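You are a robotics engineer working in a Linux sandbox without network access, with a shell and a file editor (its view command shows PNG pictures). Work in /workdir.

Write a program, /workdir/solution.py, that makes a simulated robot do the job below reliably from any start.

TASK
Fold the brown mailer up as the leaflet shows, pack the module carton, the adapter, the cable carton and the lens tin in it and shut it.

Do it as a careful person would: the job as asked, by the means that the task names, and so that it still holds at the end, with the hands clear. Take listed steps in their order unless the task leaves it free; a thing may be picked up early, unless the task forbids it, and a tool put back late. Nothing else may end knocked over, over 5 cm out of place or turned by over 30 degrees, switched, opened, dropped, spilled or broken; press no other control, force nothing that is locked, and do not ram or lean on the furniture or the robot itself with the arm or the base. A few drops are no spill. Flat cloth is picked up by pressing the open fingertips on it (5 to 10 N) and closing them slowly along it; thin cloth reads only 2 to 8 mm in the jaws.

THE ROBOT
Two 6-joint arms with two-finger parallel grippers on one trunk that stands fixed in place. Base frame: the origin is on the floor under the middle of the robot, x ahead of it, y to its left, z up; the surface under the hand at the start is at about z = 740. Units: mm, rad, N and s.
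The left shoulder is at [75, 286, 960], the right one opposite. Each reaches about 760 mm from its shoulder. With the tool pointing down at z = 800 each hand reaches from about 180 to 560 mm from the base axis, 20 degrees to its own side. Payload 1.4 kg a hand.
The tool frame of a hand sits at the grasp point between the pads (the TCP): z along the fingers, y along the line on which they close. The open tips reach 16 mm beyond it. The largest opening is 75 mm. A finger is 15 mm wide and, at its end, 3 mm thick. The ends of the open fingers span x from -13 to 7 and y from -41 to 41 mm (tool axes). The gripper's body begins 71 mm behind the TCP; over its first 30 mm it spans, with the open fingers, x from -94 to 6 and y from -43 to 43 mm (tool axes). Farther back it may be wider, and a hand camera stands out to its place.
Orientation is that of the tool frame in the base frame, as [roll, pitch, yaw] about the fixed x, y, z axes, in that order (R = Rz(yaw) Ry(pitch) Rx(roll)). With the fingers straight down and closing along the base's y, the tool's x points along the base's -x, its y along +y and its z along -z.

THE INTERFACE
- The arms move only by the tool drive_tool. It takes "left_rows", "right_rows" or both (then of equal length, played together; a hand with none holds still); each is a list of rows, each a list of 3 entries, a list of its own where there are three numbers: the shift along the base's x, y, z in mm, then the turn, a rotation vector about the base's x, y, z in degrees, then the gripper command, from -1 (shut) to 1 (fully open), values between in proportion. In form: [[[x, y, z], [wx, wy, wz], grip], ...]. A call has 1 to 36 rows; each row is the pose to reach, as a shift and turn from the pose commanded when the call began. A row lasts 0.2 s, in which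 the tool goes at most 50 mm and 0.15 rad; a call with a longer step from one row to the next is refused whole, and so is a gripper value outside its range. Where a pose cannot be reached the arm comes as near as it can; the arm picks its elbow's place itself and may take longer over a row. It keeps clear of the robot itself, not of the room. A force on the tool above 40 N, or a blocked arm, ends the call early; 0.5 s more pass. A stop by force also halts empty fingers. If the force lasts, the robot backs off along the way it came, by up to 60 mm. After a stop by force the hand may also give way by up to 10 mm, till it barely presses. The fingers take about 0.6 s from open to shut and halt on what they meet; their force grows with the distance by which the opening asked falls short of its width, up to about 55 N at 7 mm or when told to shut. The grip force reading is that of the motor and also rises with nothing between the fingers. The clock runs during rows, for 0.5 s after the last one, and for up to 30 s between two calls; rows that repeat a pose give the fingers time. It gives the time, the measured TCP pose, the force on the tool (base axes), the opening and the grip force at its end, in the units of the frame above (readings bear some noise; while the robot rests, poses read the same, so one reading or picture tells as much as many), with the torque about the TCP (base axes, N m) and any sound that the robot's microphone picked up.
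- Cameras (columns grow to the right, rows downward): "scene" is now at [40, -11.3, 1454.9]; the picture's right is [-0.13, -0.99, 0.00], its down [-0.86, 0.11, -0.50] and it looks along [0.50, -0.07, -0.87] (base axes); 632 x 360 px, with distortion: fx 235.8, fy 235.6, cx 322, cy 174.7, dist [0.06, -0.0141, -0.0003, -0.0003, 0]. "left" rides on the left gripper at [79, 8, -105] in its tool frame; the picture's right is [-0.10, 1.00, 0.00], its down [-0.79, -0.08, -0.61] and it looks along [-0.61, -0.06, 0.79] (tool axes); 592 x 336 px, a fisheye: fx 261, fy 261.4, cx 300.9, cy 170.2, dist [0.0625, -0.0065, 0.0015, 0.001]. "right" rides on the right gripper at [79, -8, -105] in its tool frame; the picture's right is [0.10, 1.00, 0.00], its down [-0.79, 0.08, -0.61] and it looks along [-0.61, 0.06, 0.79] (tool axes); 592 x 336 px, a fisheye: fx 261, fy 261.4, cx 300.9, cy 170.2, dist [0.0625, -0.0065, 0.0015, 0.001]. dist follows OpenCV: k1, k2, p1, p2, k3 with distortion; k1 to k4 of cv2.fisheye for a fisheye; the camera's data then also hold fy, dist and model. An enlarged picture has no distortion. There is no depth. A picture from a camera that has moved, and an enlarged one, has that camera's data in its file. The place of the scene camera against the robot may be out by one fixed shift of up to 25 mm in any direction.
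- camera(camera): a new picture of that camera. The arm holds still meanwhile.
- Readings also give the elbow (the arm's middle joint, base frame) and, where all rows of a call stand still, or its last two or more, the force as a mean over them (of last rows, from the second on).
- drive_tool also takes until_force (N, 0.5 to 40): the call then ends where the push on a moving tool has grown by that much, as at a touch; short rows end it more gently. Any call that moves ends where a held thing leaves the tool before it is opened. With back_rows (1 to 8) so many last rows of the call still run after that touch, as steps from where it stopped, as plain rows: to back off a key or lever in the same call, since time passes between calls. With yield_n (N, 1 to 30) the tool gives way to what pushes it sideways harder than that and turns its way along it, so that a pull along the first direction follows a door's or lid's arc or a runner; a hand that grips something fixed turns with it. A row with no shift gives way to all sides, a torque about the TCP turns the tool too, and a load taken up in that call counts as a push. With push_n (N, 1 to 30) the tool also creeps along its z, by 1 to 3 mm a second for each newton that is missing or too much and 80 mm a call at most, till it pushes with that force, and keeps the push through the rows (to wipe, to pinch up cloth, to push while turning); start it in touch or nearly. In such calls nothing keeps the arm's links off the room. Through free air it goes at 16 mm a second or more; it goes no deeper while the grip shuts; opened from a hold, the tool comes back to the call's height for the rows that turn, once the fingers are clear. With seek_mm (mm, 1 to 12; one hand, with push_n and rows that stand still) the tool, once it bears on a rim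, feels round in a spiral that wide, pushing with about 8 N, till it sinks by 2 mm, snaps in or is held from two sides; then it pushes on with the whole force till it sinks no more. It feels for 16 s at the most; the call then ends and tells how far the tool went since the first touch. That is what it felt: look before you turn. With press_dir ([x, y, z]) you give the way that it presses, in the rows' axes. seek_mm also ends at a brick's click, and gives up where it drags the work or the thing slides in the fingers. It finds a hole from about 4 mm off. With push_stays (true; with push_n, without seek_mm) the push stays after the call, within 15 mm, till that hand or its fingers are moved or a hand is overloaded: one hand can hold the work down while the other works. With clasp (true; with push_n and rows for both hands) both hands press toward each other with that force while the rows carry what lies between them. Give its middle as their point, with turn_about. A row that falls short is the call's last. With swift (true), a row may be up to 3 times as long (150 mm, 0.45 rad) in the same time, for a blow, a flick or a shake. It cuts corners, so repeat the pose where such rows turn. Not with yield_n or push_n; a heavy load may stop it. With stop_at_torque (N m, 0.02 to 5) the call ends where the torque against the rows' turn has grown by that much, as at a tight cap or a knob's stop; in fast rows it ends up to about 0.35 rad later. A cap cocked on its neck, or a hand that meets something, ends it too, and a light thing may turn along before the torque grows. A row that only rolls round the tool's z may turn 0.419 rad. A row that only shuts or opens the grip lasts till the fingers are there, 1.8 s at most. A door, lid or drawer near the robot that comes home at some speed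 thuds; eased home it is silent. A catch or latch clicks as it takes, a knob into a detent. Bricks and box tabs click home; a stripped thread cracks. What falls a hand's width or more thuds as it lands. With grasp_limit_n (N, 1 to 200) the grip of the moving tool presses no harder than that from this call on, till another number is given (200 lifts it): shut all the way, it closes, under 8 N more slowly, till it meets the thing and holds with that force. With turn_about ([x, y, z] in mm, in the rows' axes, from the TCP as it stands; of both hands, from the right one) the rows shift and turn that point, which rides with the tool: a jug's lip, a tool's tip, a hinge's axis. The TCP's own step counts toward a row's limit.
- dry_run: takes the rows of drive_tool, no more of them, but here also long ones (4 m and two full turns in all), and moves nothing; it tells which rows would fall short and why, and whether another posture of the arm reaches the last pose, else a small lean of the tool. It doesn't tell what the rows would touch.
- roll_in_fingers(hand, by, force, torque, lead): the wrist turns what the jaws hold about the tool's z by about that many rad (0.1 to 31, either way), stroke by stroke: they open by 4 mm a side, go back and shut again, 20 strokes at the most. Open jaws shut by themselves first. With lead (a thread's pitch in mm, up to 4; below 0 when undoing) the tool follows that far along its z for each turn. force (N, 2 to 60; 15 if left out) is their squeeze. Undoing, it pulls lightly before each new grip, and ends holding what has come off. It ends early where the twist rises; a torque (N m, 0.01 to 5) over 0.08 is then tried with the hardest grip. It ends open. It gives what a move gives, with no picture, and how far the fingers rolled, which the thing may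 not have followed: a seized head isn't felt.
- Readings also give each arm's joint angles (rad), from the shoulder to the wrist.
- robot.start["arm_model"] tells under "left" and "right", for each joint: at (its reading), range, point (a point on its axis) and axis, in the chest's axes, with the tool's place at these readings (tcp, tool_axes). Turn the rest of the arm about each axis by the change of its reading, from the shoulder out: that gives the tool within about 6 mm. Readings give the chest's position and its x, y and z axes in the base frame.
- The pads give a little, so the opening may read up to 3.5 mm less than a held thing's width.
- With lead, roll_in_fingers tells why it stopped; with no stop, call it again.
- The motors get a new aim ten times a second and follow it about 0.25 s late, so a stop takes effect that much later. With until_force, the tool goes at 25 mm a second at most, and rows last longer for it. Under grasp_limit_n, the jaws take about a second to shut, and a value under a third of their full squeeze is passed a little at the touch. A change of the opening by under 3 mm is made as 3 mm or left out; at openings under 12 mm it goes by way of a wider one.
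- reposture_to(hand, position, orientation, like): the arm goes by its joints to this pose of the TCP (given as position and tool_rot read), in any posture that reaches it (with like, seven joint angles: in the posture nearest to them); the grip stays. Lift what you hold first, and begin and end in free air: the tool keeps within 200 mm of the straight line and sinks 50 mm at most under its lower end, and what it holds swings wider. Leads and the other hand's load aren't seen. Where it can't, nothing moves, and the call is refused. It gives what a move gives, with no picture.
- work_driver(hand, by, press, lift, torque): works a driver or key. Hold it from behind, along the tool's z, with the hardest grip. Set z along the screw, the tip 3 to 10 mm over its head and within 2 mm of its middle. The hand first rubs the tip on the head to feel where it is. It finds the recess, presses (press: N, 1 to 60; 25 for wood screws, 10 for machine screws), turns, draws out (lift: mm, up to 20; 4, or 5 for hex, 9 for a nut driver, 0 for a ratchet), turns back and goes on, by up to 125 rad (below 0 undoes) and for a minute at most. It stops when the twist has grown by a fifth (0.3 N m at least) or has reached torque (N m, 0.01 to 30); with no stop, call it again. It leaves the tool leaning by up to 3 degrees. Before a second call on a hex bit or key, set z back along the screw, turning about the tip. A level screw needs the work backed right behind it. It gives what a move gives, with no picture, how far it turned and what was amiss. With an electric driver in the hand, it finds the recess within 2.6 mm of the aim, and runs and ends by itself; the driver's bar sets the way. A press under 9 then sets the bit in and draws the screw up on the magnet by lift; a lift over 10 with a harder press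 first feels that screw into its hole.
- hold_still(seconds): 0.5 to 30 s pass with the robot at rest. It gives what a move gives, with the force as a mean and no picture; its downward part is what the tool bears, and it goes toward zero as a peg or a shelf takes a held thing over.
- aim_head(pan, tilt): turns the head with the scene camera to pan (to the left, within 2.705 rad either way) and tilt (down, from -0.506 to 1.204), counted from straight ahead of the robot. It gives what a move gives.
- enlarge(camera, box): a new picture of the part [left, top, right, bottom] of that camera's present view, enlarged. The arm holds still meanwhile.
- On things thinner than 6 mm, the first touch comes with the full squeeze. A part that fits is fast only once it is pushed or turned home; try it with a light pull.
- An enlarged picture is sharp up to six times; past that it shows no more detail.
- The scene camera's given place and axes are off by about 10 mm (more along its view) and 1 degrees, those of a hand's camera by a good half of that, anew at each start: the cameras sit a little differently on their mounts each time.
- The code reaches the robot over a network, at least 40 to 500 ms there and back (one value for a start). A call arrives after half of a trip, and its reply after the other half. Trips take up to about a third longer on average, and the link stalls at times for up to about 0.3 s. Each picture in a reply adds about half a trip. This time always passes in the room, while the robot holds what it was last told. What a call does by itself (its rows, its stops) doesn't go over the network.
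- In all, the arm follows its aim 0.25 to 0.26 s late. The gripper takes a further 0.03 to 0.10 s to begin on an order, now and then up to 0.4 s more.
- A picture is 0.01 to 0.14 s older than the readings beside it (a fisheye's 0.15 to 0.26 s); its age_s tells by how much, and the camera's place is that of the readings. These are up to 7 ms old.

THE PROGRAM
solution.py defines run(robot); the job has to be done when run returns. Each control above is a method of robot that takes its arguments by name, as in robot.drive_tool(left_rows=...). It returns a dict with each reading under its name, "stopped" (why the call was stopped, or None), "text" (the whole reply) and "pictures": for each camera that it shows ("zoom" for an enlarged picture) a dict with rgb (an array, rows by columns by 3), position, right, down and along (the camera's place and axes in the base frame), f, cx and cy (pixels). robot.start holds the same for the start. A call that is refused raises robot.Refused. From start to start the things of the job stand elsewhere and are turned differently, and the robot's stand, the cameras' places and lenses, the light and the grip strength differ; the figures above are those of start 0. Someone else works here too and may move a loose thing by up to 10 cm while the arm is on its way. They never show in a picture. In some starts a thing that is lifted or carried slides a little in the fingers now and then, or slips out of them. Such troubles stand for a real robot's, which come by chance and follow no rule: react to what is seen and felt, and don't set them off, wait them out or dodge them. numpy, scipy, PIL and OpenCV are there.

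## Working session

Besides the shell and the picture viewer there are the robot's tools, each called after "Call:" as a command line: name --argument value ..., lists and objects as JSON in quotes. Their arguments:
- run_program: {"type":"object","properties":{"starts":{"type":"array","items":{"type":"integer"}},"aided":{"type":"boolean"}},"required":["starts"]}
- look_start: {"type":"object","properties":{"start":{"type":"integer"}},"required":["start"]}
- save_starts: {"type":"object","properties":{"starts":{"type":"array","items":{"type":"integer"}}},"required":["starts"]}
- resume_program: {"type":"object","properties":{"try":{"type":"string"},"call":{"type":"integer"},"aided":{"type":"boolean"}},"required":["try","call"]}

Start 0 reads:
clock: 0.0
left_position: [263.1, 71.7, 1016.6]
left_tool_rot: [-3.135, 0.0, 3.138]
left_force: [-1.1, 1.2, 0.1]
left_moment: [0.0, 0.0, 0.0]
left_finger_gap: 74.9
left_gripper_force: 0.1
left_joint angles: [0.744, 0.257, 0.0, 1.389, 1.492, 1.566, 0.74]
left_elbow: [124.0, 241.1, 1214.8]
right_position: [285.0, -172.9, 1006.5]
right_tool_rot: [3.138, -0.002, -3.138]
right_force: [0.0, -0.6, 0.3]
right_moment: [0.06, -0.04, 0.02]
right_finger_gap: 74.9
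right_gripper_force: 0.0
right_joint angles: [0.44, 0.101, 0.0, 1.614, 1.426, 1.567, 0.436]
right_elbow: [102.0, -280.0, 1223.0]
chest position: [0.1, -0.1, 959.9]
chest axes: [[1.0, 0.0, 0.0], [0.0, 1.0, 0.0], [0.0, 0.0, 1.0]]
head pan, tilt: [-0.131, 1.047]
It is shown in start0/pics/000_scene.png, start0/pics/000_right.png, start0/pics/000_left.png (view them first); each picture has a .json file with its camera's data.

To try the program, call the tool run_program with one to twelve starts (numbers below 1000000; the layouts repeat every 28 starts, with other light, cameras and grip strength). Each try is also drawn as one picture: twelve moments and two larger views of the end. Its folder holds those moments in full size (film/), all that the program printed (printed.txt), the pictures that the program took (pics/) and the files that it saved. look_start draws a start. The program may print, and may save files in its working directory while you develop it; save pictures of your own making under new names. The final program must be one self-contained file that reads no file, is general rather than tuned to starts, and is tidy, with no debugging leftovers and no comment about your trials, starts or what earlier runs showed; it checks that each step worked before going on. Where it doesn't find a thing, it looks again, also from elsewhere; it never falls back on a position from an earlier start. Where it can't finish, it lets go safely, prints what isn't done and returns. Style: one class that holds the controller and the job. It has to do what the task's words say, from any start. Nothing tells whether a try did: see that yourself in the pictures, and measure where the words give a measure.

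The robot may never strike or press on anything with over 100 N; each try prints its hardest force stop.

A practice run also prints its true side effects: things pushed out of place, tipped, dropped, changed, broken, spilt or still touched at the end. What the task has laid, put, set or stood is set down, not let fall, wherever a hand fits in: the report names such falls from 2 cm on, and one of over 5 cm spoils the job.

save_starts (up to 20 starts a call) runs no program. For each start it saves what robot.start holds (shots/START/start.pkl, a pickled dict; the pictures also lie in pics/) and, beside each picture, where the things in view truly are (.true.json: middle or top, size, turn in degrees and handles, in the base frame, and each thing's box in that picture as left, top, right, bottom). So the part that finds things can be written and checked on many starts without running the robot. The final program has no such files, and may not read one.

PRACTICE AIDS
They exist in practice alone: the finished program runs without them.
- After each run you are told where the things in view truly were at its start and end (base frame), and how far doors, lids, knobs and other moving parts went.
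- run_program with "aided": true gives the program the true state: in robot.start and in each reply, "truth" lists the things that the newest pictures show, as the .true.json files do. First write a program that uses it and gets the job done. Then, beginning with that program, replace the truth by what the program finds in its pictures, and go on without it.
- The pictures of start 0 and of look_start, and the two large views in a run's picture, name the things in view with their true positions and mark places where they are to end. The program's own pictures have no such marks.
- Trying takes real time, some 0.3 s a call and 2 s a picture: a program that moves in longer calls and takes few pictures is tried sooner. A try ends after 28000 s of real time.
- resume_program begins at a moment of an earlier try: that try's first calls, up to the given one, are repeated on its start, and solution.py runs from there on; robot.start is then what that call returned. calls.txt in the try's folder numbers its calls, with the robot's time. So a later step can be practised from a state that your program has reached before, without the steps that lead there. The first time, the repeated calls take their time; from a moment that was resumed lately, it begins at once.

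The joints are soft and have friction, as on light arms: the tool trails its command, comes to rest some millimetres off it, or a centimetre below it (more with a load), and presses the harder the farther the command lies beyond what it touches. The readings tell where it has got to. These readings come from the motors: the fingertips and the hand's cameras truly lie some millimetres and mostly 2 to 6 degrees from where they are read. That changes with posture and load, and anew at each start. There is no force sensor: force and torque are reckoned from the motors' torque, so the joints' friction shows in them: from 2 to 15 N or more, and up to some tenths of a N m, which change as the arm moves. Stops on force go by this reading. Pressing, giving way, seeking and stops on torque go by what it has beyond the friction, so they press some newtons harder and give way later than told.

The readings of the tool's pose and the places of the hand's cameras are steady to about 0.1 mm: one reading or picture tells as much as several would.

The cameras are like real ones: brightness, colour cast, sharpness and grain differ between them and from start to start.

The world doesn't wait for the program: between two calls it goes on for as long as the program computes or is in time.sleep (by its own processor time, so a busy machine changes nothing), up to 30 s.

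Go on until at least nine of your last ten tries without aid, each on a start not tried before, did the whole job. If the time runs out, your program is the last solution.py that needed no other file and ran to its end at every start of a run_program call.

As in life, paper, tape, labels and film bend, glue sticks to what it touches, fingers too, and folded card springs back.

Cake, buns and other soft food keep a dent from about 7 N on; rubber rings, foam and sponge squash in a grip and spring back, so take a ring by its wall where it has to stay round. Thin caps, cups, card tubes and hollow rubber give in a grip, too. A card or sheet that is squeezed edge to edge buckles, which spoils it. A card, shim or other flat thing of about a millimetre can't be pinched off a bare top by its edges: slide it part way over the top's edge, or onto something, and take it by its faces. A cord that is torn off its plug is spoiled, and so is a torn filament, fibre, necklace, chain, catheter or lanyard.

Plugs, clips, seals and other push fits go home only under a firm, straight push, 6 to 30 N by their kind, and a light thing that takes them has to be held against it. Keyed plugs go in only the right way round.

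```bash
cd /workdir; ls -laR . | head -50; for f in start0/pics/*.json; do echo $f; cat $f; echo; done; nproc; free -g; python3 -V
```

```text
.:
total 16
drwxr-xr-x  4 agent agent 4096 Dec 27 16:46 .
drwxr-xr-x 22 root  root  4096 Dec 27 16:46 ..
drwxr-xr-x  2 agent agent 4096 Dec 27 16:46 pics
drwxr-xr-x  3 agent agent 4096 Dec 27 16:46 start0

./pics:
total 8
drwxr-xr-x 2 agent agent 4096 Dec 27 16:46 .
drwxr-xr-x 4 agent agent 4096 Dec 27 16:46 ..

./start0:
total 12
drwxr-xr-x 3 agent agent 4096 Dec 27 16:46 .
drwxr-xr-x 4 agent agent 4096 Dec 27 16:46 ..
drwxr-xr-x 2 agent agent 4096 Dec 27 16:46 pics

./start0/pics:
total 848
drwxr-xr-x 2 agent agent   4096 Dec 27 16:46 .
drwxr-xr-x 3 agent agent   4096 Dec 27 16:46 ..
-rw-r--r-- 1 agent agent    271 Jan  1  1970 000_left.json
-rw-r--r-- 1 agent agent 272078 Jan  1  1970 000_left.png
-rw-r--r-- 1 agent agent    272 Jan  1  1970 000_right.json
-rw-r--r-- 1 agent agent 256966 Jan  1  1970 000_right.png
-rw-r--r-- 1 agent agent    272 Jan  1  1970 000_scene.json
-rw-r--r-- 1 agent agent 313005 Jan  1  1970 000_scene.png
start0/pics/000_left.json
{"position": [184.1, 80.2, 1121.9], "right": [0.0999, 0.9949, -0.0069], "down": [0.7868, -0.0748, 0.6126], "along": [0.609, -0.0667, -0.7903], "f": 261.0, "cx": 300.9, "cy": 170.2, "fy": 261.4, "dist": [0.0625, -0.0065, 0.0015, 0.001], "model": "fisheye", "age_s": 0.175}
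start0/pics/000_right.json
{"position": [206.3, -181.1, 1112.5], "right": [-0.1019, 0.9948, 0.0038], "down": [0.7875, 0.0782, 0.6113], "along": [0.6078, 0.0652, -0.7913], "f": 261.0, "cx": 300.9, "cy": 170.2, "fy": 261.4, "dist": [0.0625, -0.0065, 0.0015, 0.001], "model": "fisheye", "age_s": 0.215}
start0/pics/000_scene.json
{"position": [40.0, -11.3, 1454.9], "right": [-0.1301, -0.9915, 0.0], "down": [-0.8586, 0.1126, -0.5001], "along": [0.4958, -0.065, -0.866], "f": 235.8, "cx": 322.0, "cy": 174.7, "fy": 235.6, "dist": [0.06, -0.0141, -0.0003, -0.0003, 0], "model": "radial", "age_s": 0.087}
2
               total        used        free      shared  buff/cache   available
Mem:               3           0           3           0           0           3
Swap:              0           0           0
Python 3.13.15
```

View /workdir/start0/pics/000_scene.png

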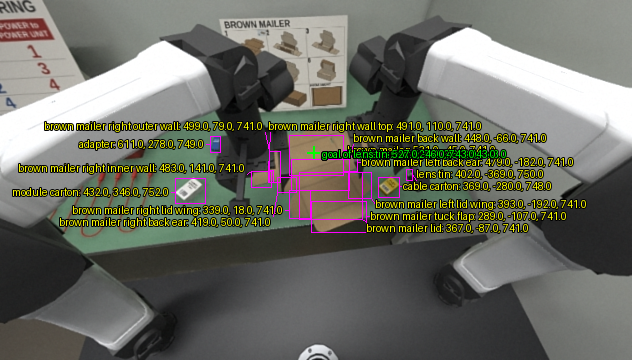

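View /workdir/start0/pics/000_right.png

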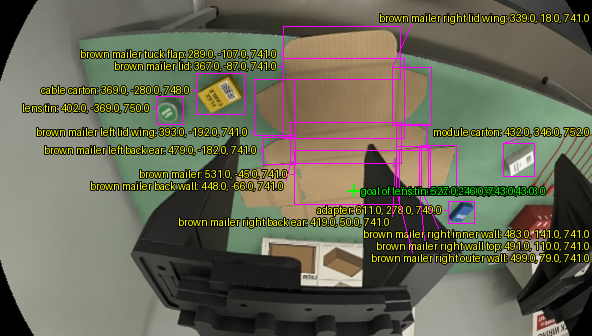

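View /workdir/start0/pics/000_left.png

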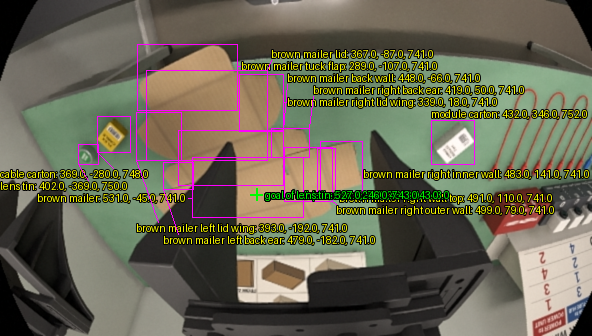

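Call:
save_starts --starts '[0,1,2,3,4,5,6,7,8,9,10,11,12,13,14,15,16,17,18,19]'

```text
shots/0: start.pkl, pics/000_scene.true.json, pics/000_right.true.json, pics/000_left.true.json
shots/1: start.pkl, pics/000_scene.true.json, pics/000_right.true.json, pics/000_left.true.json
shots/2: start.pkl, pics/000_scene.true.json, pics/000_right.true.json, pics/000_left.true.json
shots/3: start.pkl, pics/000_scene.true.json, pics/000_right.true.json, pics/000_left.true.json
shots/4: start.pkl, pics/000_scene.true.json, pics/000_right.true.json, pics/000_left.true.json
shots/5: start.pkl, pics/000_scene.true.json, pics/000_right.true.json, pics/000_left.true.json
shots/6: start.pkl, pics/000_scene.true.json, pics/000_right.true.json, pics/000_left.true.json
shots/7: start.pkl, pics/000_scene.true.json, pics/000_right.true.json, pics/000_left.true.json
shots/8: start.pkl, pics/000_scene.true.json, pics/000_right.true.json, pics/000_left.true.json
shots/9: start.pkl, pics/000_scene.true.json, pics/000_right.true.json, pics/000_left.true.json
shots/10: start.pkl, pics/000_scene.true.json, pics/000_right.true.json, pics/000_left.true.json
shots/11: start.pkl, pics/000_scene.true.json, pics/000_right.true.json, pics/000_left.true.json
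shots/12: start.pkl, pics/000_scene.true.json, pics/000_right.true.json, pics/000_left.true.json
shots/13: start.pkl, pics/000_scene.true.json, pics/000_right.true.json, pics/000_left.true.json
shots/14: start.pkl, pics/000_scene.true.json, pics/000_right.true.json, pics/000_left.true.json
shots/15: start.pkl, pics/000_scene.true.json, pics/000_right.true.json, pics/000_left.true.json
shots/16: start.pkl, pics/000_scene.true.json, pics/000_right.true.json, pics/000_left.true.json
shots/17: start.pkl, pics/000_scene.true.json, pics/000_right.true.json, pics/000_left.true.json
shots/18: start.pkl, pics/000_scene.true.json, pics/000_right.true.json, pics/000_left.true.json
shots/19: start.pkl, pics/000_scene.true.json, pics/000_right.true.json, pics/000_left.true.json
```

```bash
cd /workdir; ls -R | head -60
```

```text
.:
pics
shots
start0

./pics:

./shots:
0
1
10
11
12
13
14
15
16
17
18
19
2
3
4
5
6
7
8
9

./shots/0:
pics
start.pkl

./shots/0/pics:
000_left.json
000_left.png
000_left.true.json
000_right.json
000_right.png
000_right.true.json
000_scene.json
000_scene.png
000_scene.true.json

./shots/1:
pics
start.pkl

./shots/1/pics:
000_left.json
000_left.png
000_left.true.json
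000_right.json
000_right.png
000_right.true.json
000_scene.json
000_scene.png
000_scene.true.json

./shots/10:
```

```bash
cd /workdir; cat shots/0/pics/000_scene.true.json; echo; python3 -c "
import pickle
d=pickle.load(open('shots/0/start.pkl','rb'))
for k,v in d.items():
    if k=='pictures': print(k,{a:list(b.keys()) for a,b in v.items()})
    else: print(k,v)
"
```

```text
{"time_s": 0.0, "things": [{"name": "brown mailer", "centre": [531.0, -45.0, 741.0], "size": [196.0, 113.0, 3.0], "yaw": 105.0, "tilt": 0, "foot_top_z": [740.0, 743.0], "box": [289, 135, 343, 175]}, {"name": "module carton", "centre": [432.0, 346.0, 752.0], "size": [42.0, 66.0, 24.0], "yaw": -134.0, "tilt": 0, "foot_top_z": [740.0, 764.0], "box": [175, 178, 205, 203]}, {"name": "brown mailer inside", "top": [527.0, -46.0, 743.0], "size": [152.0, 86.0], "yaw": 105.0}, {"name": "adapter", "centre": [611.0, 278.0, 749.0], "size": [40.0, 58.0, 18.0], "yaw": -99.0, "tilt": 0, "foot_top_z": [740.0, 758.0], "box": [210, 136, 220, 152]}, {"name": "cable carton", "centre": [369.0, -280.0, 748.0], "size": [38.0, 58.0, 17.0], "yaw": -149.0, "tilt": 0, "foot_top_z": [740.0, 757.0], "box": [378, 177, 399, 197]}, {"name": "lens tin", "centre": [402.0, -369.0, 750.0], "size": [38.0, 38.0, 20.0], "yaw": 123.0, "tilt": 0, "foot_top_z": [740.0, 760.0], "box": [406, 169, 412, 180]}, {"name": "brown mailer tuck flap", "centre": [289.0, -107.0, 741.0], "handles": [[272.0, -112.0, 741.0]], "moves": "turns", "axis": [-0.25, 0.97, 0.0], "pivot": [314.0, -101.0, 741.0], "now": -0.0, "shut_open": [90.0, 0.0], "box": [311, 201, 366, 232]}, {"name": "brown mailer left lid wing", "centre": [393.0, -192.0, 741.0], "handles": [[387.0, -214.0, 741.0]], "moves": "turns", "axis": [-0.97, -0.25, 0.0], "pivot": [390.0, -171.0, 741.0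], "now": 0.0, "shut_open": [90.0, 0.0], "box": [348, 172, 371, 198]}, {"name": "brown mailer right lid wing", "centre": [339.0, 18.0, 741.0], "handles": [[323.0, 34.0, 741.0]], "moves": "turns", "axis": [0.97, 0.25, 0.0], "pivot": [347.0, -2.0, 741.0], "now": 0.0, "shut_open": [90.0, 0.0], "box": [289, 190, 310, 218]}, {"name": "brown mailer lid", "centre": [367.0, -87.0, 741.0], "moves": "turns", "axis": [-0.25, 0.97, 0.0], "pivot": [420.0, -73.0, 741.0], "now": -0.0, "shut_open": [90.0, 0.0], "box": [299, 172, 362, 219]}, {"name": "brown mailer right back ear", "centre": [419.0, 50.0, 741.0], "handles": [[418.0, 70.0, 741.0]], "moves": "turns", "axis": [0.97, 0.25, 0.0], "pivot": [424.0, 26.0, 741.0], "now": 0.0, "shut_open": [90.0, 0.0], "box": [277, 177, 296, 192]}, {"name": "brown mailer back wall", "centre": [448.0, -66.0, 741.0], "moves": "turns", "axis": [-0.25, 0.97, 0.0], "pivot": [476.0, -59.0, 741.0], "now": -0.0, "shut_open": [90.0, 0.0], "box": [291, 159, 349, 190]}, {"name": "brown mailer left back ear", "centre": [479.0, -182.0, 741.0], "handles": [[488.0, -200.0, 741.0]], "moves": "turns", "axis": [-0.97, -0.25, 0.0], "pivot": [471.0, -158.0, 741.0], "now": 0.0, "shut_open": [90.0, 0.0], "box": [343, 156, 357, 171]}, {"name": "brown mailer right inner wall", "centre": [483.0, 141.0, 741.0], "handles": [[478.0, 161.0, 741.0]], "moves": "turns", "axis": [0.97, 0.25, 0.0], "pivot": [490.0, 113.0, 741.0], "now": 0.0, "shut_open": [90.0, 0.0], "box": [251, 171, 271, 187]}, {"name": "brown mailer right wall top", "centre": [491.0, 110.0, 741.0], "moves": "turns", "axis": [0.97, 0.25, 0.0], "pivot": [492.0, 107.0, 741.0], "now": 0.0, "shut_open": [90.0, 0.0], "box": [268, 170, 273, 182]}, {"name": "brown mailer right outer wall", "centre": [499.0, 79.0, 741.0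], "moves": "turns", "axis": [0.97, 0.25, 0.0], "pivot": [506.0, 51.0, 741.0], "now": -0.0, "shut_open": [90.0, 0.0], "box": [269, 151, 280, 182]}]}
stopped None
text clock: 0.0
left_position: [263.1, 71.7, 1016.6]
left_tool_rot: [-3.135, 0.0, 3.138]
left_force: [-1.1, 1.2, 0.1]
left_moment: [0.0, 0.0, 0.0]
left_finger_gap: 74.9
left_gripper_force: 0.1
left_joint angles: [0.744, 0.257, 0.0, 1.389, 1.492, 1.566, 0.74]
left_elbow: [124.0, 241.1, 1214.8]
right_position: [285.0, -172.9, 1006.5]
right_tool_rot: [3.138, -0.002, -3.138]
right_force: [0.0, -0.6, 0.3]
right_moment: [0.06, -0.04, 0.02]
right_finger_gap: 74.9
right_gripper_force: 0.0
right_joint angles: [0.44, 0.101, 0.0, 1.614, 1.426, 1.567, 0.436]
right_elbow: [102.0, -280.0, 1223.0]
chest position: [0.1, -0.1, 959.9]
chest axes: [[1.0, 0.0, 0.0], [0.0, 1.0, 0.0], [0.0, 0.0, 1.0]]
head pan, tilt: [-0.131, 1.047]
clock 0.0
left_position [263.1, 71.7, 1016.6]
left_tool_rot [-3.135, 0.0, 3.138]
left_force [-1.1, 1.2, 0.1]
left_moment [0.0, 0.0, 0.0]
left_finger_gap 74.9
left_gripper_force 0.1
left_joint angles [0.744, 0.257, 0.0, 1.389, 1.492, 1.566, 0.74]
left_elbow [124.0, 241.1, 1214.8]
right_position [285.0, -172.9, 1006.5]
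right_tool_rot [3.138, -0.002, -3.138]
right_force [0.0, -0.6, 0.3]
right_moment [0.06, -0.04, 0.02]
right_finger_gap 74.9
right_gripper_force 0.0
right_joint angles [0.44, 0.101, 0.0, 1.614, 1.426, 1.567, 0.436]
right_elbow [102.0, -280.0, 1223.0]
chest position [0.1, -0.1, 959.9]
chest axes [[1.0, 0.0, 0.0], [0.0, 1.0, 0.0], [0.0, 0.0, 1.0]]
head pan, tilt [-0.131, 1.047]
pictures {'scene': ['position', 'right', 'down', 'along', 'f', 'cx', 'cy', 'fy', 'dist', 'model', 'age_s', 'rgb'], 'right': ['position', 'right', 'down', 'along', 'f', 'cx', 'cy', 'fy', 'dist', 'model', 'age_s', 'rgb'], 'left': ['position', 'right', 'down', 'along', 'f', 'cx', 'cy', 'fy', 'dist', 'model', 'age_s', 'rgb']}
arm_model {'left': {'at': [0.74368, 0.25604, 0.0, 1.38963, 1.49156, 1.56556, 0.73985], 'range': [[-2.58309, 3.01942], [-1.53589, 2.05949], [0.0, 0.0], [0.03491, 3.05433], [-1.53589, 1.53589], [0.03491, 3.10669], [-2.05949, 2.05949]], 'point': [[60.0, 300.0, -40.9], [74.7, 286.4, 0.0], [74.7, 286.4, 0.0], [123.9, 241.2, 255.4], [307.0, 72.7, 296.9], [336.3, 45.8, 223.1], [307.3, 72.3, 187.6]], 'axis': [[0.0, 0.0, -1.0], [0.677, 0.736, 0.0], [0.0, 0.0, 0.0], [0.677, 0.736, 0.0], [0.677, 0.736, 0.0], [0.736, -0.677, 0.0044], [0.0003, 0.0068, 1.0]], 'slides': [False, False, False, False, False, False, False], 'tcp': [263.2, 71.6, 56.6], 'tool_axes': [[-1.0, 0.0039, 0.0003], [0.0039, 1.0, -0.0068], [-0.0003, -0.0068, -1.0]]}, 'right': {'at': [0.43982, 0.10053, 0.0, 1.61478, 1.42611, 1.56678, 0.43703], 'range': [[-2.58309, 3.01942], [-1.53589, 2.05949], [0.0, 0.0], [0.03491, 3.05433], [-1.53589, 1.53589], [0.03491, 3.10669], [-2.05949, 2.05949]], 'point': [[60.0, -300.0, -40.9], [78.1, -291.5, 0.0], [78.1, -291.5, 0.0], [102.1, -280.2, 262.7], [329.3, -173.2, 286.7], [365.0, -156.4, 212.7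], [329.2, -173.1, 177.4]], 'axis': [[0.0, 0.0, 1.0], [-0.4258, 0.9048, 0.0], [0.0, 0.0, 0.0], [-0.4258, 0.9048, 0.0], [-0.4258, 0.9048, 0.0], [-0.9048, -0.4258, -0.0001], [-0.0016, 0.0036, -1.0]], 'slides': [False, False, False, False, False, False, False], 'tcp': [285.0, -172.8, 46.5], 'tool_axes': [[-1.0, -0.0029, 0.0016], [-0.0029, 1.0, 0.0036], [-0.0016, 0.0036, -1.0]]}}
```

Call:
save_starts --starts '[20,21,22,23,24,25,26,27]'

```text
shots/20: start.pkl, pics/000_scene.true.json, pics/000_right.true.json, pics/000_left.true.json
shots/21: start.pkl, pics/000_scene.true.json, pics/000_right.true.json, pics/000_left.true.json
shots/22: start.pkl, pics/000_scene.true.json, pics/000_right.true.json, pics/000_left.true.json
shots/23: start.pkl, pics/000_scene.true.json, pics/000_right.true.json, pics/000_left.true.json
shots/24: start.pkl, pics/000_scene.true.json, pics/000_right.true.json, pics/000_left.true.json
shots/25: start.pkl, pics/000_scene.true.json, pics/000_right.true.json, pics/000_left.true.json
shots/26: start.pkl, pics/000_scene.true.json, pics/000_right.true.json, pics/000_left.true.json
shots/27: start.pkl, pics/000_scene.true.json, pics/000_right.true.json, pics/000_left.true.json
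```

View /workdir/shots/0/pics/000_scene.png

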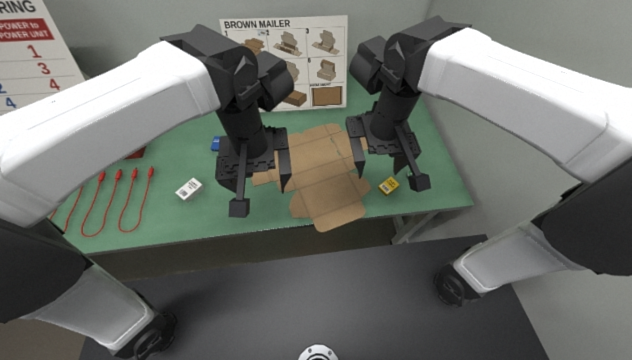

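```bash
cd /workdir; mkdir -p tmp; cat > mont.py <<'E'
import cv2, numpy as np, sys
def mont(files,cols,out,scale=1,labels=None):
    ims=[cv2.imread(f) if isinstance(f,str) else f for f in files]
    h=max(i.shape[0] for i in ims); w=max(i.shape[1] for i in ims)
    rows=(len(ims)+cols-1)//cols
    M=np.zeros((rows*h,cols*w,3),np.uint8)
    for k,i in enumerate(ims):
        i=i.copy()
        if labels: cv2.putText(i,str(labels[k]),(5,20),0,0.7,(0,255,255),2)
        M[(k//cols)*h:(k//cols)*h+i.shape[0],(k%cols)*w:(k%cols)*w+i.shape[1]]=i
    if scale!=1: M=cv2.resize(M,None,fx=scale,fy=scale,interpolation=cv2.INTER_AREA if scale<1 else cv2.INTER_CUBIC)
    cv2.imwrite(out,M)
E
python3 -c "
from mont import *
mont([f'shots/{i}/pics/000_scene.png' for i in range(12)],3,'tmp/m1.png',1,list(range(12)))
import json,pickle
for i in range(28):
    T={}
    for c in ['scene','left','right']:
        for t in json.load(open(f'shots/{i}/pics/000_{c}.true.json'))['things']: T[t['name']]=t
    d=pickle.load(open(f'shots/{i}/start.pkl','rb'))
    print(i,[ (n[:6],T[n]['centre'],T[n]['size'],T[n]['yaw']) for n in ['brown mailer','module carton','adapter','cable carton','lens tin'] if n in T], [n for n in T if not n.startswith('brown') and n not in ['module carton','adapter','cable carton','lens tin']])
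"
```

```text
0 [('brown ', [531.0, -45.0, 741.0], [196.0, 113.0, 3.0], 105.0), ('module', [432.0, 346.0, 752.0], [42.0, 66.0, 24.0], -134.0), ('adapte', [611.0, 278.0, 749.0], [40.0, 58.0, 18.0], -99.0), ('cable ', [369.0, -280.0, 748.0], [38.0, 58.0, 17.0], -149.0), ('lens t', [402.0, -369.0, 750.0], [38.0, 38.0, 20.0], 123.0)] []
1 [('brown ', [480.0, -51.0, 741.0], [196.0, 113.0, 3.0], 58.0), ('module', [521.0, 236.0, 752.0], [42.0, 66.0, 24.0], -141.0), ('adapte', [720.0, 74.0, 749.0], [40.0, 58.0, 18.0], 66.0), ('cable ', [653.0, -279.0, 748.0], [38.0, 58.0, 17.0], 140.0), ('lens t', [410.0, -397.0, 750.0], [38.0, 38.0, 20.0], -25.0)] []
2 [('brown ', [387.0, 106.0, 741.0], [196.0, 113.0, 3.0], -92.0), ('module', [273.0, 311.0, 752.0], [42.0, 66.0, 24.0], 36.0), ('adapte', [570.0, 326.0, 749.0], [40.0, 58.0, 18.0], 91.0), ('cable ', [593.0, -310.0, 748.0], [38.0, 58.0, 17.0], 123.0), ('lens t', [362.0, -304.0, 750.0], [38.0, 38.0, 20.0], 119.0)] []
3 [('brown ', [529.0, 52.0, 741.0], [196.0, 113.0, 3.0], 124.0), ('module', [658.0, 346.0, 752.0], [42.0, 66.0, 24.0], -87.0), ('adapte', [515.0, 348.0, 749.0], [40.0, 58.0, 18.0], 177.0), ('cable ', [536.0, -235.0, 748.0], [38.0, 58.0, 17.0], -141.0), ('lens t', [376.0, -201.0, 750.0], [38.0, 38.0, 20.0], 117.0)] []
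4 [('brown ', [469.0, -13.0, 741.0], [196.0, 113.0, 3.0], -95.0), ('module', [560.0, 412.0, 752.0], [42.0, 66.0, 24.0], -91.0), ('adapte', [460.0, 298.0, 749.0], [40.0, 58.0, 18.0], -128.0), ('cable ', [516.0, -383.0, 748.0], [38.0, 58.0, 17.0], 75.0), ('lens t', [606.0, -279.0, 750.0], [38.0, 38.0, 20.0], -121.0)] []
5 [('brown ', [468.0, 42.0, 741.0], [196.0, 113.0, 3.0], 162.0), ('module', [527.0, 389.0, 752.0], [42.0, 66.0, 24.0], -85.0), ('adapte', [626.0, 237.0, 749.0], [40.0, 58.0, 18.0], 63.0), ('cable ', [334.0, -318.0, 748.0], [38.0, 58.0, 17.0], -13.0), ('lens t', [512.0, -352.0, 750.0], [38.0, 38.0, 20.0], 46.0)] ['power lead', 'power plug']
6 [('brown ', [472.0, -78.0, 741.0], [196.0, 113.0, 3.0], -90.0), ('module', [427.0, 249.0, 752.0], [42.0, 66.0, 24.0], -25.0), ('adapte', [521.0, 197.0, 749.0], [40.0, 58.0, 18.0], 169.0), ('cable ', [583.0, -457.0, 748.0], [38.0, 58.0, 17.0], 169.0), ('lens t', [603.0, -331.0, 750.0], [38.0, 38.0, 20.0], -129.0)] []
7 [('brown ', [457.0, -149.0, 741.0], [196.0, 113.0, 3.0], -82.0), ('module', [434.0, 144.0, 752.0], [42.0, 66.0, 24.0], 95.0), ('adapte', [546.0, 165.0, 749.0], [40.0, 58.0, 18.0], -14.0), ('cable ', [726.0, -362.0, 748.0], [38.0, 58.0, 17.0], -165.0), ('lens t', [604.0, -345.0, 750.0], [38.0, 38.0, 20.0], -71.0)] ['power lead', 'power plug']
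8 [('brown ', [427.0, -63.0, 741.0], [196.0, 113.0, 3.0], -66.0), ('module', [479.0, 312.0, 752.0], [42.0, 66.0, 24.0], -51.0), ('adapte', [631.0, 172.0, 749.0], [40.0, 58.0, 18.0], -152.0), ('cable ', [369.0, -303.0, 748.0], [38.0, 58.0, 17.0], -142.0), ('lens t', [554.0, -407.0, 750.0], [38.0, 38.0, 20.0], 12.0)] []
9 [('brown ', [463.0, 132.0, 741.0], [196.0, 113.0, 3.0], -103.0), ('module', [468.0, 423.0, 752.0], [42.0, 66.0, 24.0], -69.0), ('adapte', [640.0, 329.0, 749.0], [40.0, 58.0, 18.0], -134.0), ('cable ', [614.0, -194.0, 748.0], [38.0, 58.0, 17.0], -68.0), ('lens t', [389.0, -272.0, 750.0], [38.0, 38.0, 20.0], 19.0)] []
10 [('brown ', [388.0, -138.0, 741.0], [196.0, 113.0, 3.0], -92.0), ('module', [289.0, 73.0, 752.0], [42.0, 66.0, 24.0], 165.0), ('adapte', [425.0, 251.0, 749.0], [40.0, 58.0, 18.0], 145.0), ('cable ', [478.0, -383.0, 748.0], [38.0, 58.0, 17.0], -80.0), ('lens t', [605.0, -340.0, 750.0], [38.0, 38.0, 20.0], -90.0)] []
11 [('brown ', [473.0, -18.0, 741.0], [196.0, 113.0, 3.0], -66.0), ('module', [517.0, 203.0, 752.0], [42.0, 66.0, 24.0], 148.0), ('adapte', [624.0, 375.0, 749.0], [40.0, 58.0, 18.0], -36.0), ('cable ', [542.0, -405.0, 748.0], [38.0, 58.0, 17.0], -18.0), ('lens t', [715.0, -155.0, 750.0], [38.0, 38.0, 20.0], -31.0)] ['power lead']
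12 [('brown ', [468.0, -203.0, 741.0], [196.0, 113.0, 3.0], -28.0), ('module', [370.0, 248.0, 752.0], [42.0, 66.0, 24.0], 118.0), ('adapte', [593.0, 324.0, 749.0], [40.0, 58.0, 18.0], 85.0), ('cable ', [667.0, -380.0, 748.0], [38.0, 58.0, 17.0], -92.0), ('lens t', [345.0, -362.0, 750.0], [38.0, 38.0, 20.0], -92.0)] []
13 [('brown ', [503.0, 30.0, 741.0], [196.0, 113.0, 3.0], 37.0), ('module', [586.0, 377.0, 752.0], [42.0, 66.0, 24.0], -170.0), ('adapte', [720.0, 334.0, 749.0], [40.0, 58.0, 18.0], 64.0), ('cable ', [665.0, -188.0, 748.0], [38.0, 58.0, 17.0], 9.0), ('lens t', [520.0, -236.0, 750.0], [38.0, 38.0, 20.0], -85.0)] ['power lead']
14 [('brown ', [437.0, 32.0, 741.0], [196.0, 113.0, 3.0], -74.0), ('module', [524.0, 287.0, 752.0], [42.0, 66.0, 24.0], 164.0), ('adapte', [354.0, 341.0, 749.0], [40.0, 58.0, 18.0], 119.0), ('cable ', [626.0, -132.0, 748.0], [38.0, 58.0, 17.0], -116.0), ('lens t', [447.0, -262.0, 750.0], [38.0, 38.0, 20.0], -24.0)] []
15 [('brown ', [453.0, 117.0, 741.0], [196.0, 113.0, 3.0], -70.0), ('module', [354.0, 468.0, 752.0], [42.0, 66.0, 24.0], -14.0), ('adapte', [657.0, 350.0, 749.0], [40.0, 58.0, 18.0], 175.0), ('cable ', [403.0, -214.0, 748.0], [38.0, 58.0, 17.0], 49.0), ('lens t', [518.0, -149.0, 750.0], [38.0, 38.0, 20.0], 109.0)] []
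16 [('brown ', [460.0, -132.0, 741.0], [196.0, 113.0, 3.0], -102.0), ('module', [512.0, 175.0, 752.0], [42.0, 66.0, 24.0], -67.0), ('adapte', [437.0, 285.0, 749.0], [40.0, 58.0, 18.0], 98.0), ('cable ', [425.0, -464.0, 748.0], [38.0, 58.0, 17.0], -133.0), ('lens t', [522.0, -396.0, 750.0], [38.0, 38.0, 20.0], 156.0)] ['power lead', 'power plug']
17 [('brown ', [451.0, -11.0, 741.0], [196.0, 113.0, 3.0], -107.0), ('module', [643.0, 140.0, 752.0], [42.0, 66.0, 24.0], -127.0), ('adapte', [482.0, 271.0, 749.0], [40.0, 58.0, 18.0], 36.0), ('cable ', [568.0, -377.0, 748.0], [38.0, 58.0, 17.0], -177.0), ('lens t', [453.0, -361.0, 750.0], [38.0, 38.0, 20.0], 60.0)] []
18 [('brown ', [481.0, 3.0, 741.0], [196.0, 113.0, 3.0], -91.0), ('module', [364.0, 194.0, 752.0], [42.0, 66.0, 24.0], -56.0), ('adapte', [375.0, 317.0, 749.0], [40.0, 58.0, 18.0], 77.0), ('cable ', [551.0, -321.0, 748.0], [38.0, 58.0, 17.0], 179.0), ('lens t', [412.0, -327.0, 750.0], [38.0, 38.0, 20.0], -11.0)] []
19 [('brown ', [462.0, -112.0, 741.0], [196.0, 113.0, 3.0], -107.0), ('module', [519.0, 193.0, 752.0], [42.0, 66.0, 24.0], 135.0), ('adapte', [374.0, 109.0, 749.0], [40.0, 58.0, 18.0], -107.0), ('cable ', [600.0, -405.0, 748.0], [38.0, 58.0, 17.0], 180.0), ('lens t', [423.0, -390.0, 750.0], [38.0, 38.0, 20.0], -129.0)] []
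20 [('brown ', [370.0, -34.0, 741.0], [196.0, 113.0, 3.0], -82.0), ('module', [398.0, 260.0, 752.0], [42.0, 66.0, 24.0], -173.0), ('adapte', [593.0, 224.0, 749.0], [40.0, 58.0, 18.0], 175.0), ('cable ', [380.0, -377.0, 748.0], [38.0, 58.0, 17.0], 88.0), ('lens t', [603.0, -204.0, 750.0], [38.0, 38.0, 20.0], 48.0)] []
21 [('brown ', [389.0, -119.0, 741.0], [196.0, 113.0, 3.0], -108.0), ('module', [498.0, 149.0, 752.0], [42.0, 66.0, 24.0], -65.0), ('adapte', [727.0, 163.0, 749.0], [40.0, 58.0, 18.0], 147.0), ('cable ', [517.0, -385.0, 748.0], [38.0, 58.0, 17.0], -88.0), ('lens t', [450.0, -445.0, 750.0], [38.0, 38.0, 20.0], -79.0)] ['power lead', 'power plug']
22 [('brown ', [412.0, -28.0, 741.0], [196.0, 113.0, 3.0], -84.0), ('module', [461.0, 290.0, 752.0], [42.0, 66.0, 24.0], 171.0), ('adapte', [561.0, 253.0, 749.0], [40.0, 58.0, 18.0], -27.0), ('cable ', [342.0, -373.0, 748.0], [38.0, 58.0, 17.0], -92.0), ('lens t', [613.0, -226.0, 750.0], [38.0, 38.0, 20.0], 114.0)] ['power lead']
23 [('brown ', [446.0, -72.0, 741.0], [196.0, 113.0, 3.0], -66.0), ('module', [473.0, 197.0, 752.0], [42.0, 66.0, 24.0], -71.0), ('adapte', [607.0, 213.0, 749.0], [40.0, 58.0, 18.0], 46.0), ('cable ', [671.0, -278.0, 748.0], [38.0, 58.0, 17.0], -119.0), ('lens t', [413.0, -322.0, 750.0], [38.0, 38.0, 20.0], 152.0)] ['power lead', 'power plug']
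24 [('brown ', [391.0, 20.0, 741.0], [196.0, 113.0, 3.0], -35.0), ('module', [301.0, 265.0, 752.0], [42.0, 66.0, 24.0], 90.0), ('adapte', [377.0, 453.0, 749.0], [40.0, 58.0, 18.0], -159.0), ('cable ', [497.0, -197.0, 748.0], [38.0, 58.0, 17.0], -33.0), ('lens t', [316.0, -177.0, 750.0], [38.0, 38.0, 20.0], 172.0)] []
25 [('brown ', [441.0, 19.0, 741.0], [196.0, 113.0, 3.0], -76.0), ('module', [426.0, 339.0, 752.0], [42.0, 66.0, 24.0], 44.0), ('adapte', [510.0, 243.0, 749.0], [40.0, 58.0, 18.0], -102.0), ('cable ', [413.0, -360.0, 748.0], [38.0, 58.0, 17.0], -101.0), ('lens t', [503.0, -301.0, 750.0], [38.0, 38.0, 20.0], -3.0)] []
26 [('brown ', [449.0, 66.0, 741.0], [196.0, 113.0, 3.0], -94.0), ('module', [530.0, 408.0, 752.0], [42.0, 66.0, 24.0], -109.0), ('adapte', [663.0, 355.0, 749.0], [40.0, 58.0, 18.0], 122.0), ('cable ', [625.0, -183.0, 748.0], [38.0, 58.0, 17.0], -25.0), ('lens t', [552.0, -140.0, 750.0], [38.0, 38.0, 20.0], -57.0)] []
27 [('brown ', [410.0, -9.0, 741.0], [196.0, 113.0, 3.0], -69.0), ('module', [495.0, 318.0, 752.0], [42.0, 66.0, 24.0], 120.0), ('adapte', [598.0, 270.0, 749.0], [40.0, 58.0, 18.0], -57.0), ('cable ', [584.0, -377.0, 748.0], [38.0, 58.0, 17.0], 13.0), ('lens t', [455.0, -285.0, 750.0], [38.0, 38.0, 20.0], -86.0)] []
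```

View /workdir/tmp/m1.png

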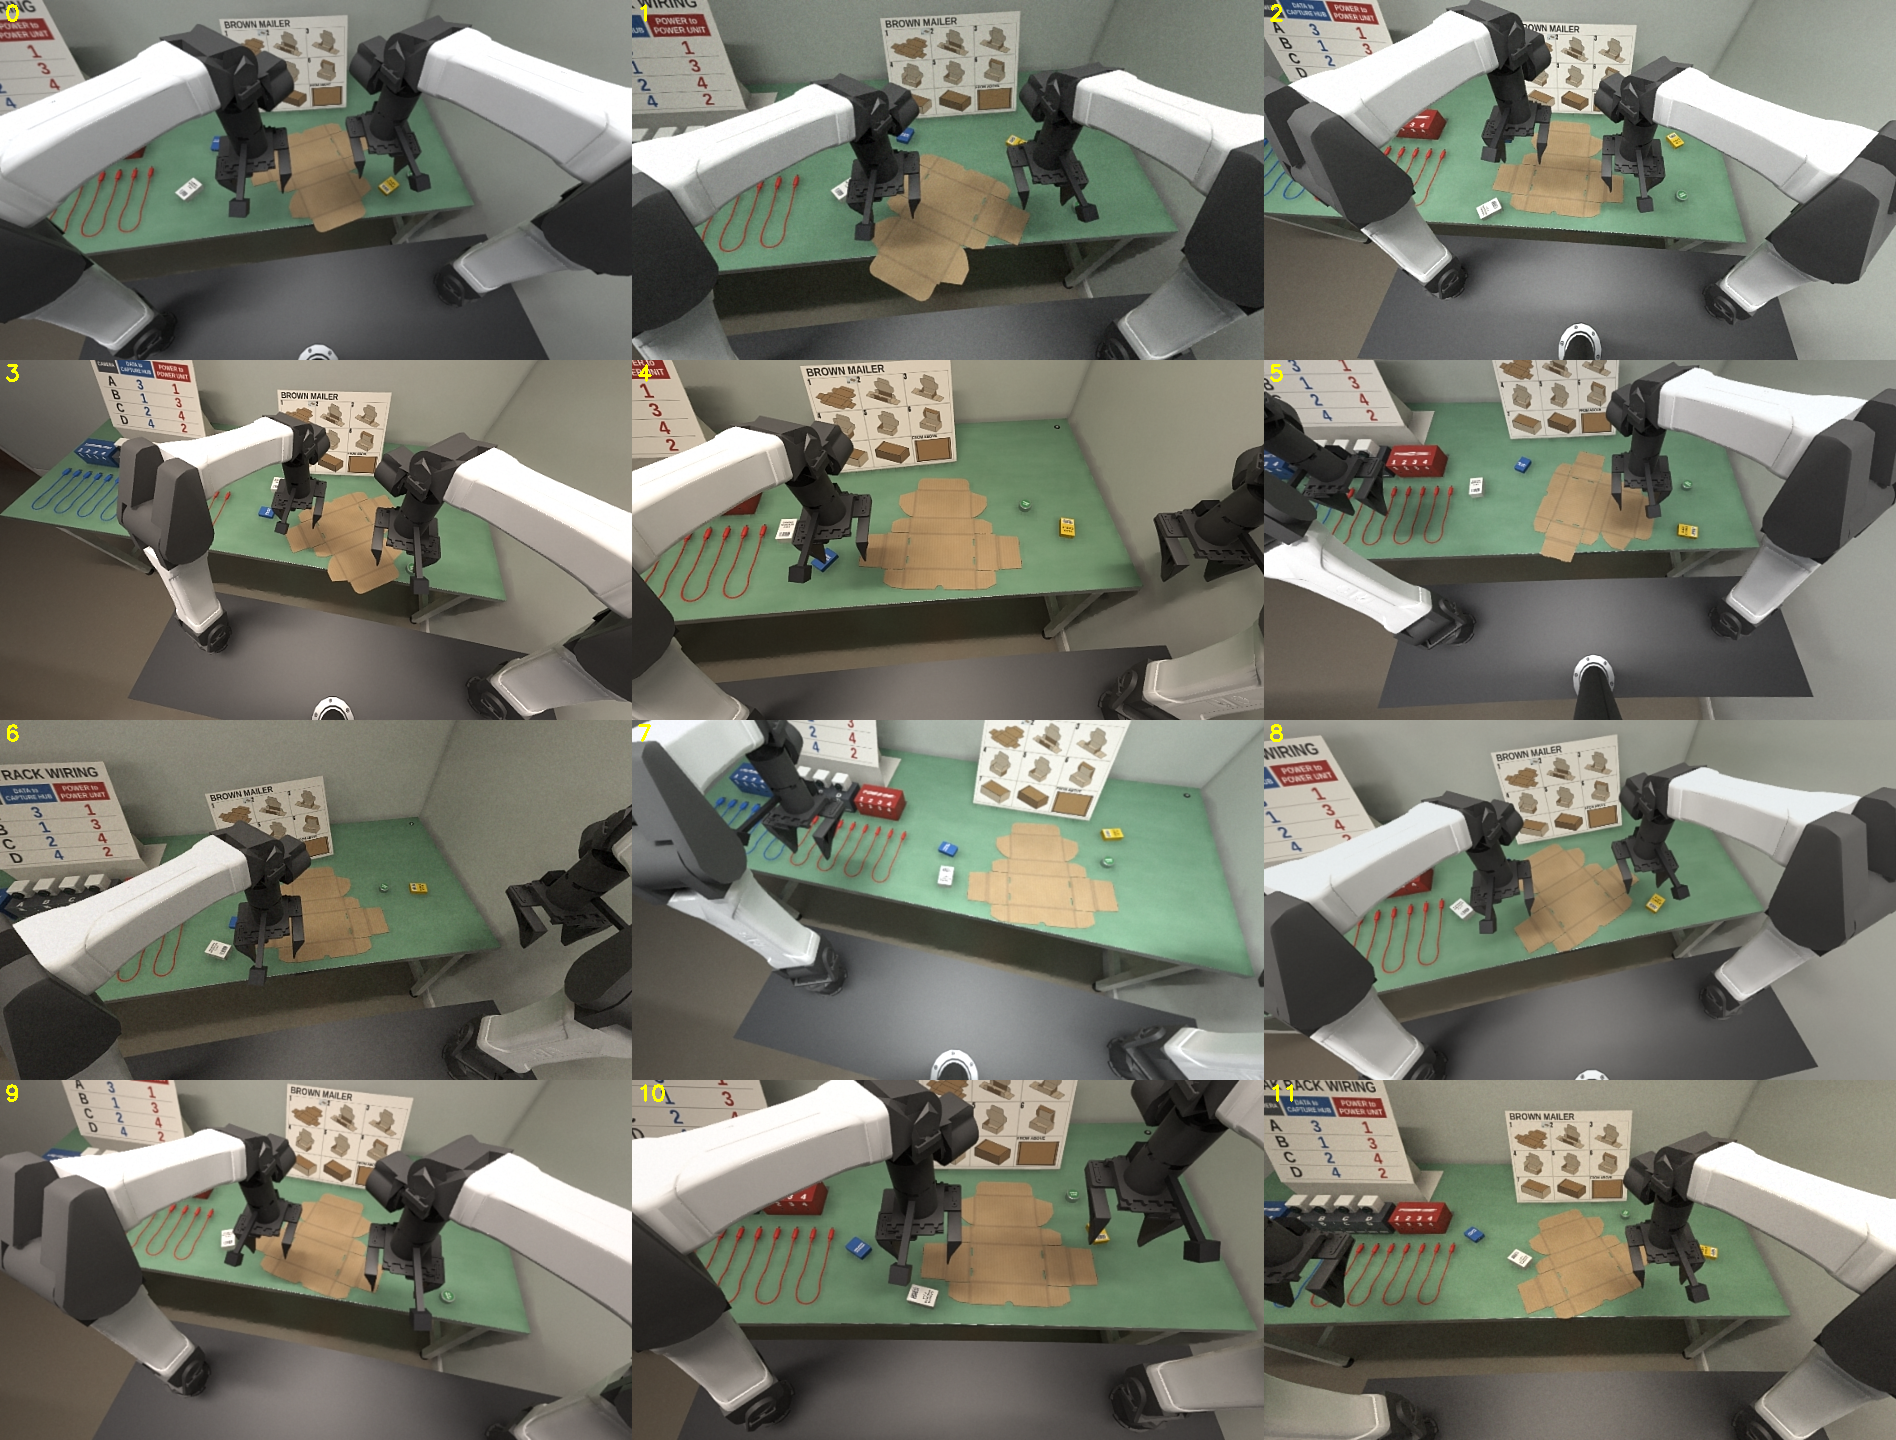

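```bash
cd /workdir; cat > solution.py <<'E'
import numpy as np, pickle, time
def run(robot):
    r=robot.enlarge(camera="scene",box=[335,0,500,100])
    print(r['text'])
    print({k:v for k,v in r['pictures']['zoom'].items() if k!='rgb'}, r['pictures']['zoom']['rgb'].shape)
    r=robot.enlarge(camera="scene",box=[320,90,500,220])
    print({k:v for k,v in r['pictures']['zoom'].items() if k!='rgb'}, r['pictures']['zoom']['rgb'].shape)
    r=robot.aim_head(pan=-0.15,tilt=0.7)
    print(r['text'], r['pictures'].keys())
    r=robot.camera(camera="scene")
    import json
    print(json.dumps(r.get('truth')))
E
```

```text
(no output)
```

Call:
run_program --starts '[7]' --aided true

```text
start 7: the program ran to its end; ended at 2 s after 4 calls; force stops 0; side effects: none; picture: runs/003_start7/film.png
truly, at the start (base frame, mm): brown mailer middle [457.0, -149.0, 741.0], turned -82.0 degrees; module carton middle [434.0, 144.0, 752.0], turned 95.0 degrees; brown mailer inside top [461.0, -148.0, 743.0], turned -82.0 degrees; adapter middle [546.0, 165.0, 749.0], turned -14.0 degrees; cable carton middle [726.0, -362.0, 748.0], turned -165.0 degrees; lens tin middle [604.0, -345.0, 750.0], turned -71.0 degrees; power lead middle [455.0, 452.0, 742.0]; power lead middle [455.0, 357.0, 742.0]; brown mailer right front ear middle [390.0, -279.0, 741.0], turned to -0.0 degrees (shut 90.0, open 0.0); power plug middle [569.0, 428.0, 746.0], turned -90.0 degrees; power plug middle [569.0, 382.0, 746.0], turned -90.0 degrees; power plug middle [569.0, 477.0, 746.0], turned -90.0 degrees; power plug middle [569.0, 333.0, 746.0], turned -90.0 degrees; power plug middle [569.0, 525.0, 746.0], turned -90.0 degrees; brown mailer right inner wall middle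 [483.0, -338.0, 741.0], turned to 0.0 degrees (shut 90.0, open 0.0); brown mailer right wall top middle [479.0, -307.0, 741.0], turned to 0.0 degrees (shut 90.0, open 0.0)
truly, at the end (base frame, mm): brown mailer middle [457.0, -149.0, 741.0], turned -82.0 degrees; module carton middle [434.0, 144.0, 752.0], turned 95.0 degrees; brown mailer inside top [461.0, -148.0, 743.0], turned -82.0 degrees; adapter middle [546.0, 165.0, 749.0], turned -14.0 degrees; cable carton middle [726.0, -362.0, 748.0], turned -165.0 degrees; lens tin middle [604.0, -345.0, 750.0], turned -71.0 degrees; power lead middle [455.0, 452.0, 742.0]; power lead middle [455.0, 357.0, 742.0]; brown mailer right front ear middle [390.0, -279.0, 741.0], turned to -0.0 degrees (shut 90.0, open 0.0); power plug middle [569.0, 428.0, 746.0], turned -90.0 degrees; power plug middle [569.0, 382.0, 746.0], turned -90.0 degrees; power plug middle [569.0, 477.0, 746.0], turned -90.0 degrees; power plug middle [569.0, 333.0, 746.0], turned -90.0 degrees; power plug middle [569.0, 525.0, 746.0], turned -90.0 degrees; brown mailer right inner wall middle [483.0, -338.0, 741.0], turned to 0.0 degrees (shut 90.0, open 0.0); brown mailer right wall top middle [479.0, -307.0, 741.0], turned to 0.0 degrees (shut 90.0, open 0.0)
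truly, parts that move: brown mailer right front ear turns from 90 (shut) to 0 (open) degrees: -0 at the start, -0 to -0 on the way, -0 at the end; brown mailer right inner wall turns from 90 (shut) to 0 (open) degrees: 0 at the start, 0 to 0 on the way, 0 at the end; brown mailer right wall top turns from 90 (shut) to 0 (open) degrees: 0 at the start, 0 to 0 on the way, 0 at the end
"centre": [457.0, -149.0, 741.0], "size": [196.0, 113.0, 3.0], "yaw": -82.0, "tilt": 0, "foot_top_z": [740.0, 743.0]}, {"name": "module carton", "centre": [434.0, 144.0, 752.0], "size": [42.0, 66.0, 24.0], "yaw": 95.0, "tilt": 0, "foot_top_z": [740.0, 764.0]}, {"name": "brown mailer inside", "top": [461.0, -148.0, 743.0], "size": [152.0, 86.0], "yaw": -82.0}, {"name": "adapter", "centre": [546.0, 165.0, 749.0], "size": [40.0, 58.0, 18.0], "yaw": -14.0, "tilt": 0, "foot_top_z": [740.0, 758.0]}, {"name": "cable carton", "centre": [726.0, -362.0, 748.0], "size": [38.0, 58.0, 17.0], "yaw": -165.0, "tilt": 0, "foot_top_z": [740.0, 757.0]}, {"name": "lens tin", "centre": [604.0, -345.0, 750.0], "size": [38.0, 38.0, 20.0], "yaw": -71.0, "tilt": 0, "foot_top_z": [740.0, 760.0]}, {"name": "power lead", "centre": [455.0, 452.0, 742.0], "corners": [[383.0, 469.0, 742.0], [380.0, 433.0, 742.0], [548.0, 428.0, 746.0], [548.0, 477.0, 746.0]], "top_z": 746.0}, {"name": "power lead", "centre": [455.0, 357.0, 742.0], "corners": [[383.0, 374.0, 742.0], [380.0, 338.0, 742.0], [548.0, 333.0, 746.0], [548.0, 382.0, 746.0]], "top_z": 746.0}, {"name": "brown mailer right front ear", "centre": [390.0, -279.0, 741.0], "handles": [[397.0, -298.0, 741.0]], "moves": "turns", "axis": [-0.99, -0.14, 0.0], "pivot": [384.0, -255.0, 741.0], "now": -0.0, "shut_open": [90.0, 0.0]}, {"name": "power plug", "centre": [569.0, 428.0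, 746.0], "size": [12.0, 12.0, 46.0], "yaw": -90.0, "tilt": 90, "foot_top_z": [740.0, 752.0]}, {"name": "power plug", "centre": [569.0, 382.0, 746.0], "size": [12.0, 12.0, 46.0], "yaw": -90.0, "tilt": 90, "foot_top_z": [740.0, 752.0]}, {"name": "power plug", "centre": [569.0, 477.0, 746.0], "size": [12.0, 12.0, 46.0], "yaw": -90.0, "tilt": 90, "foot_top_z": [740.0, 752.0]}, {"name": "power plug", "centre": [569.0, 333.0, 746.0], "size": [12.0, 12.0, 46.0], "yaw": -90.0, "tilt": 90, "foot_top_z": [740.0, 752.0]}, {"name": "power plug", "centre": [569.0, 525.0, 746.0], "size": [12.0, 12.0, 46.0], "yaw": -90.0, "tilt": 90, "foot_top_z": [739.0, 753.0]}, {"name": "brown mailer right inner wall", "centre": [483.0, -338.0, 741.0], "handles": [[486.0, -359.0, 741.0]], "moves": "turns", "axis": [-0.99, -0.14, 0.0], "pivot": [479.0, -310.0, 741.0], "now": 0.0, "shut_open": [90.0, 0.0]}, {"name": "brown mailer right wall top", "centre": [479.0, -307.0, 741.0], "moves": "turns", "axis": [-0.99, -0.14, 0.0], "pivot": [478.0, -303.0, 741.0], "now": 0.0, "shut_open": [90.0, 0.0]}]
```

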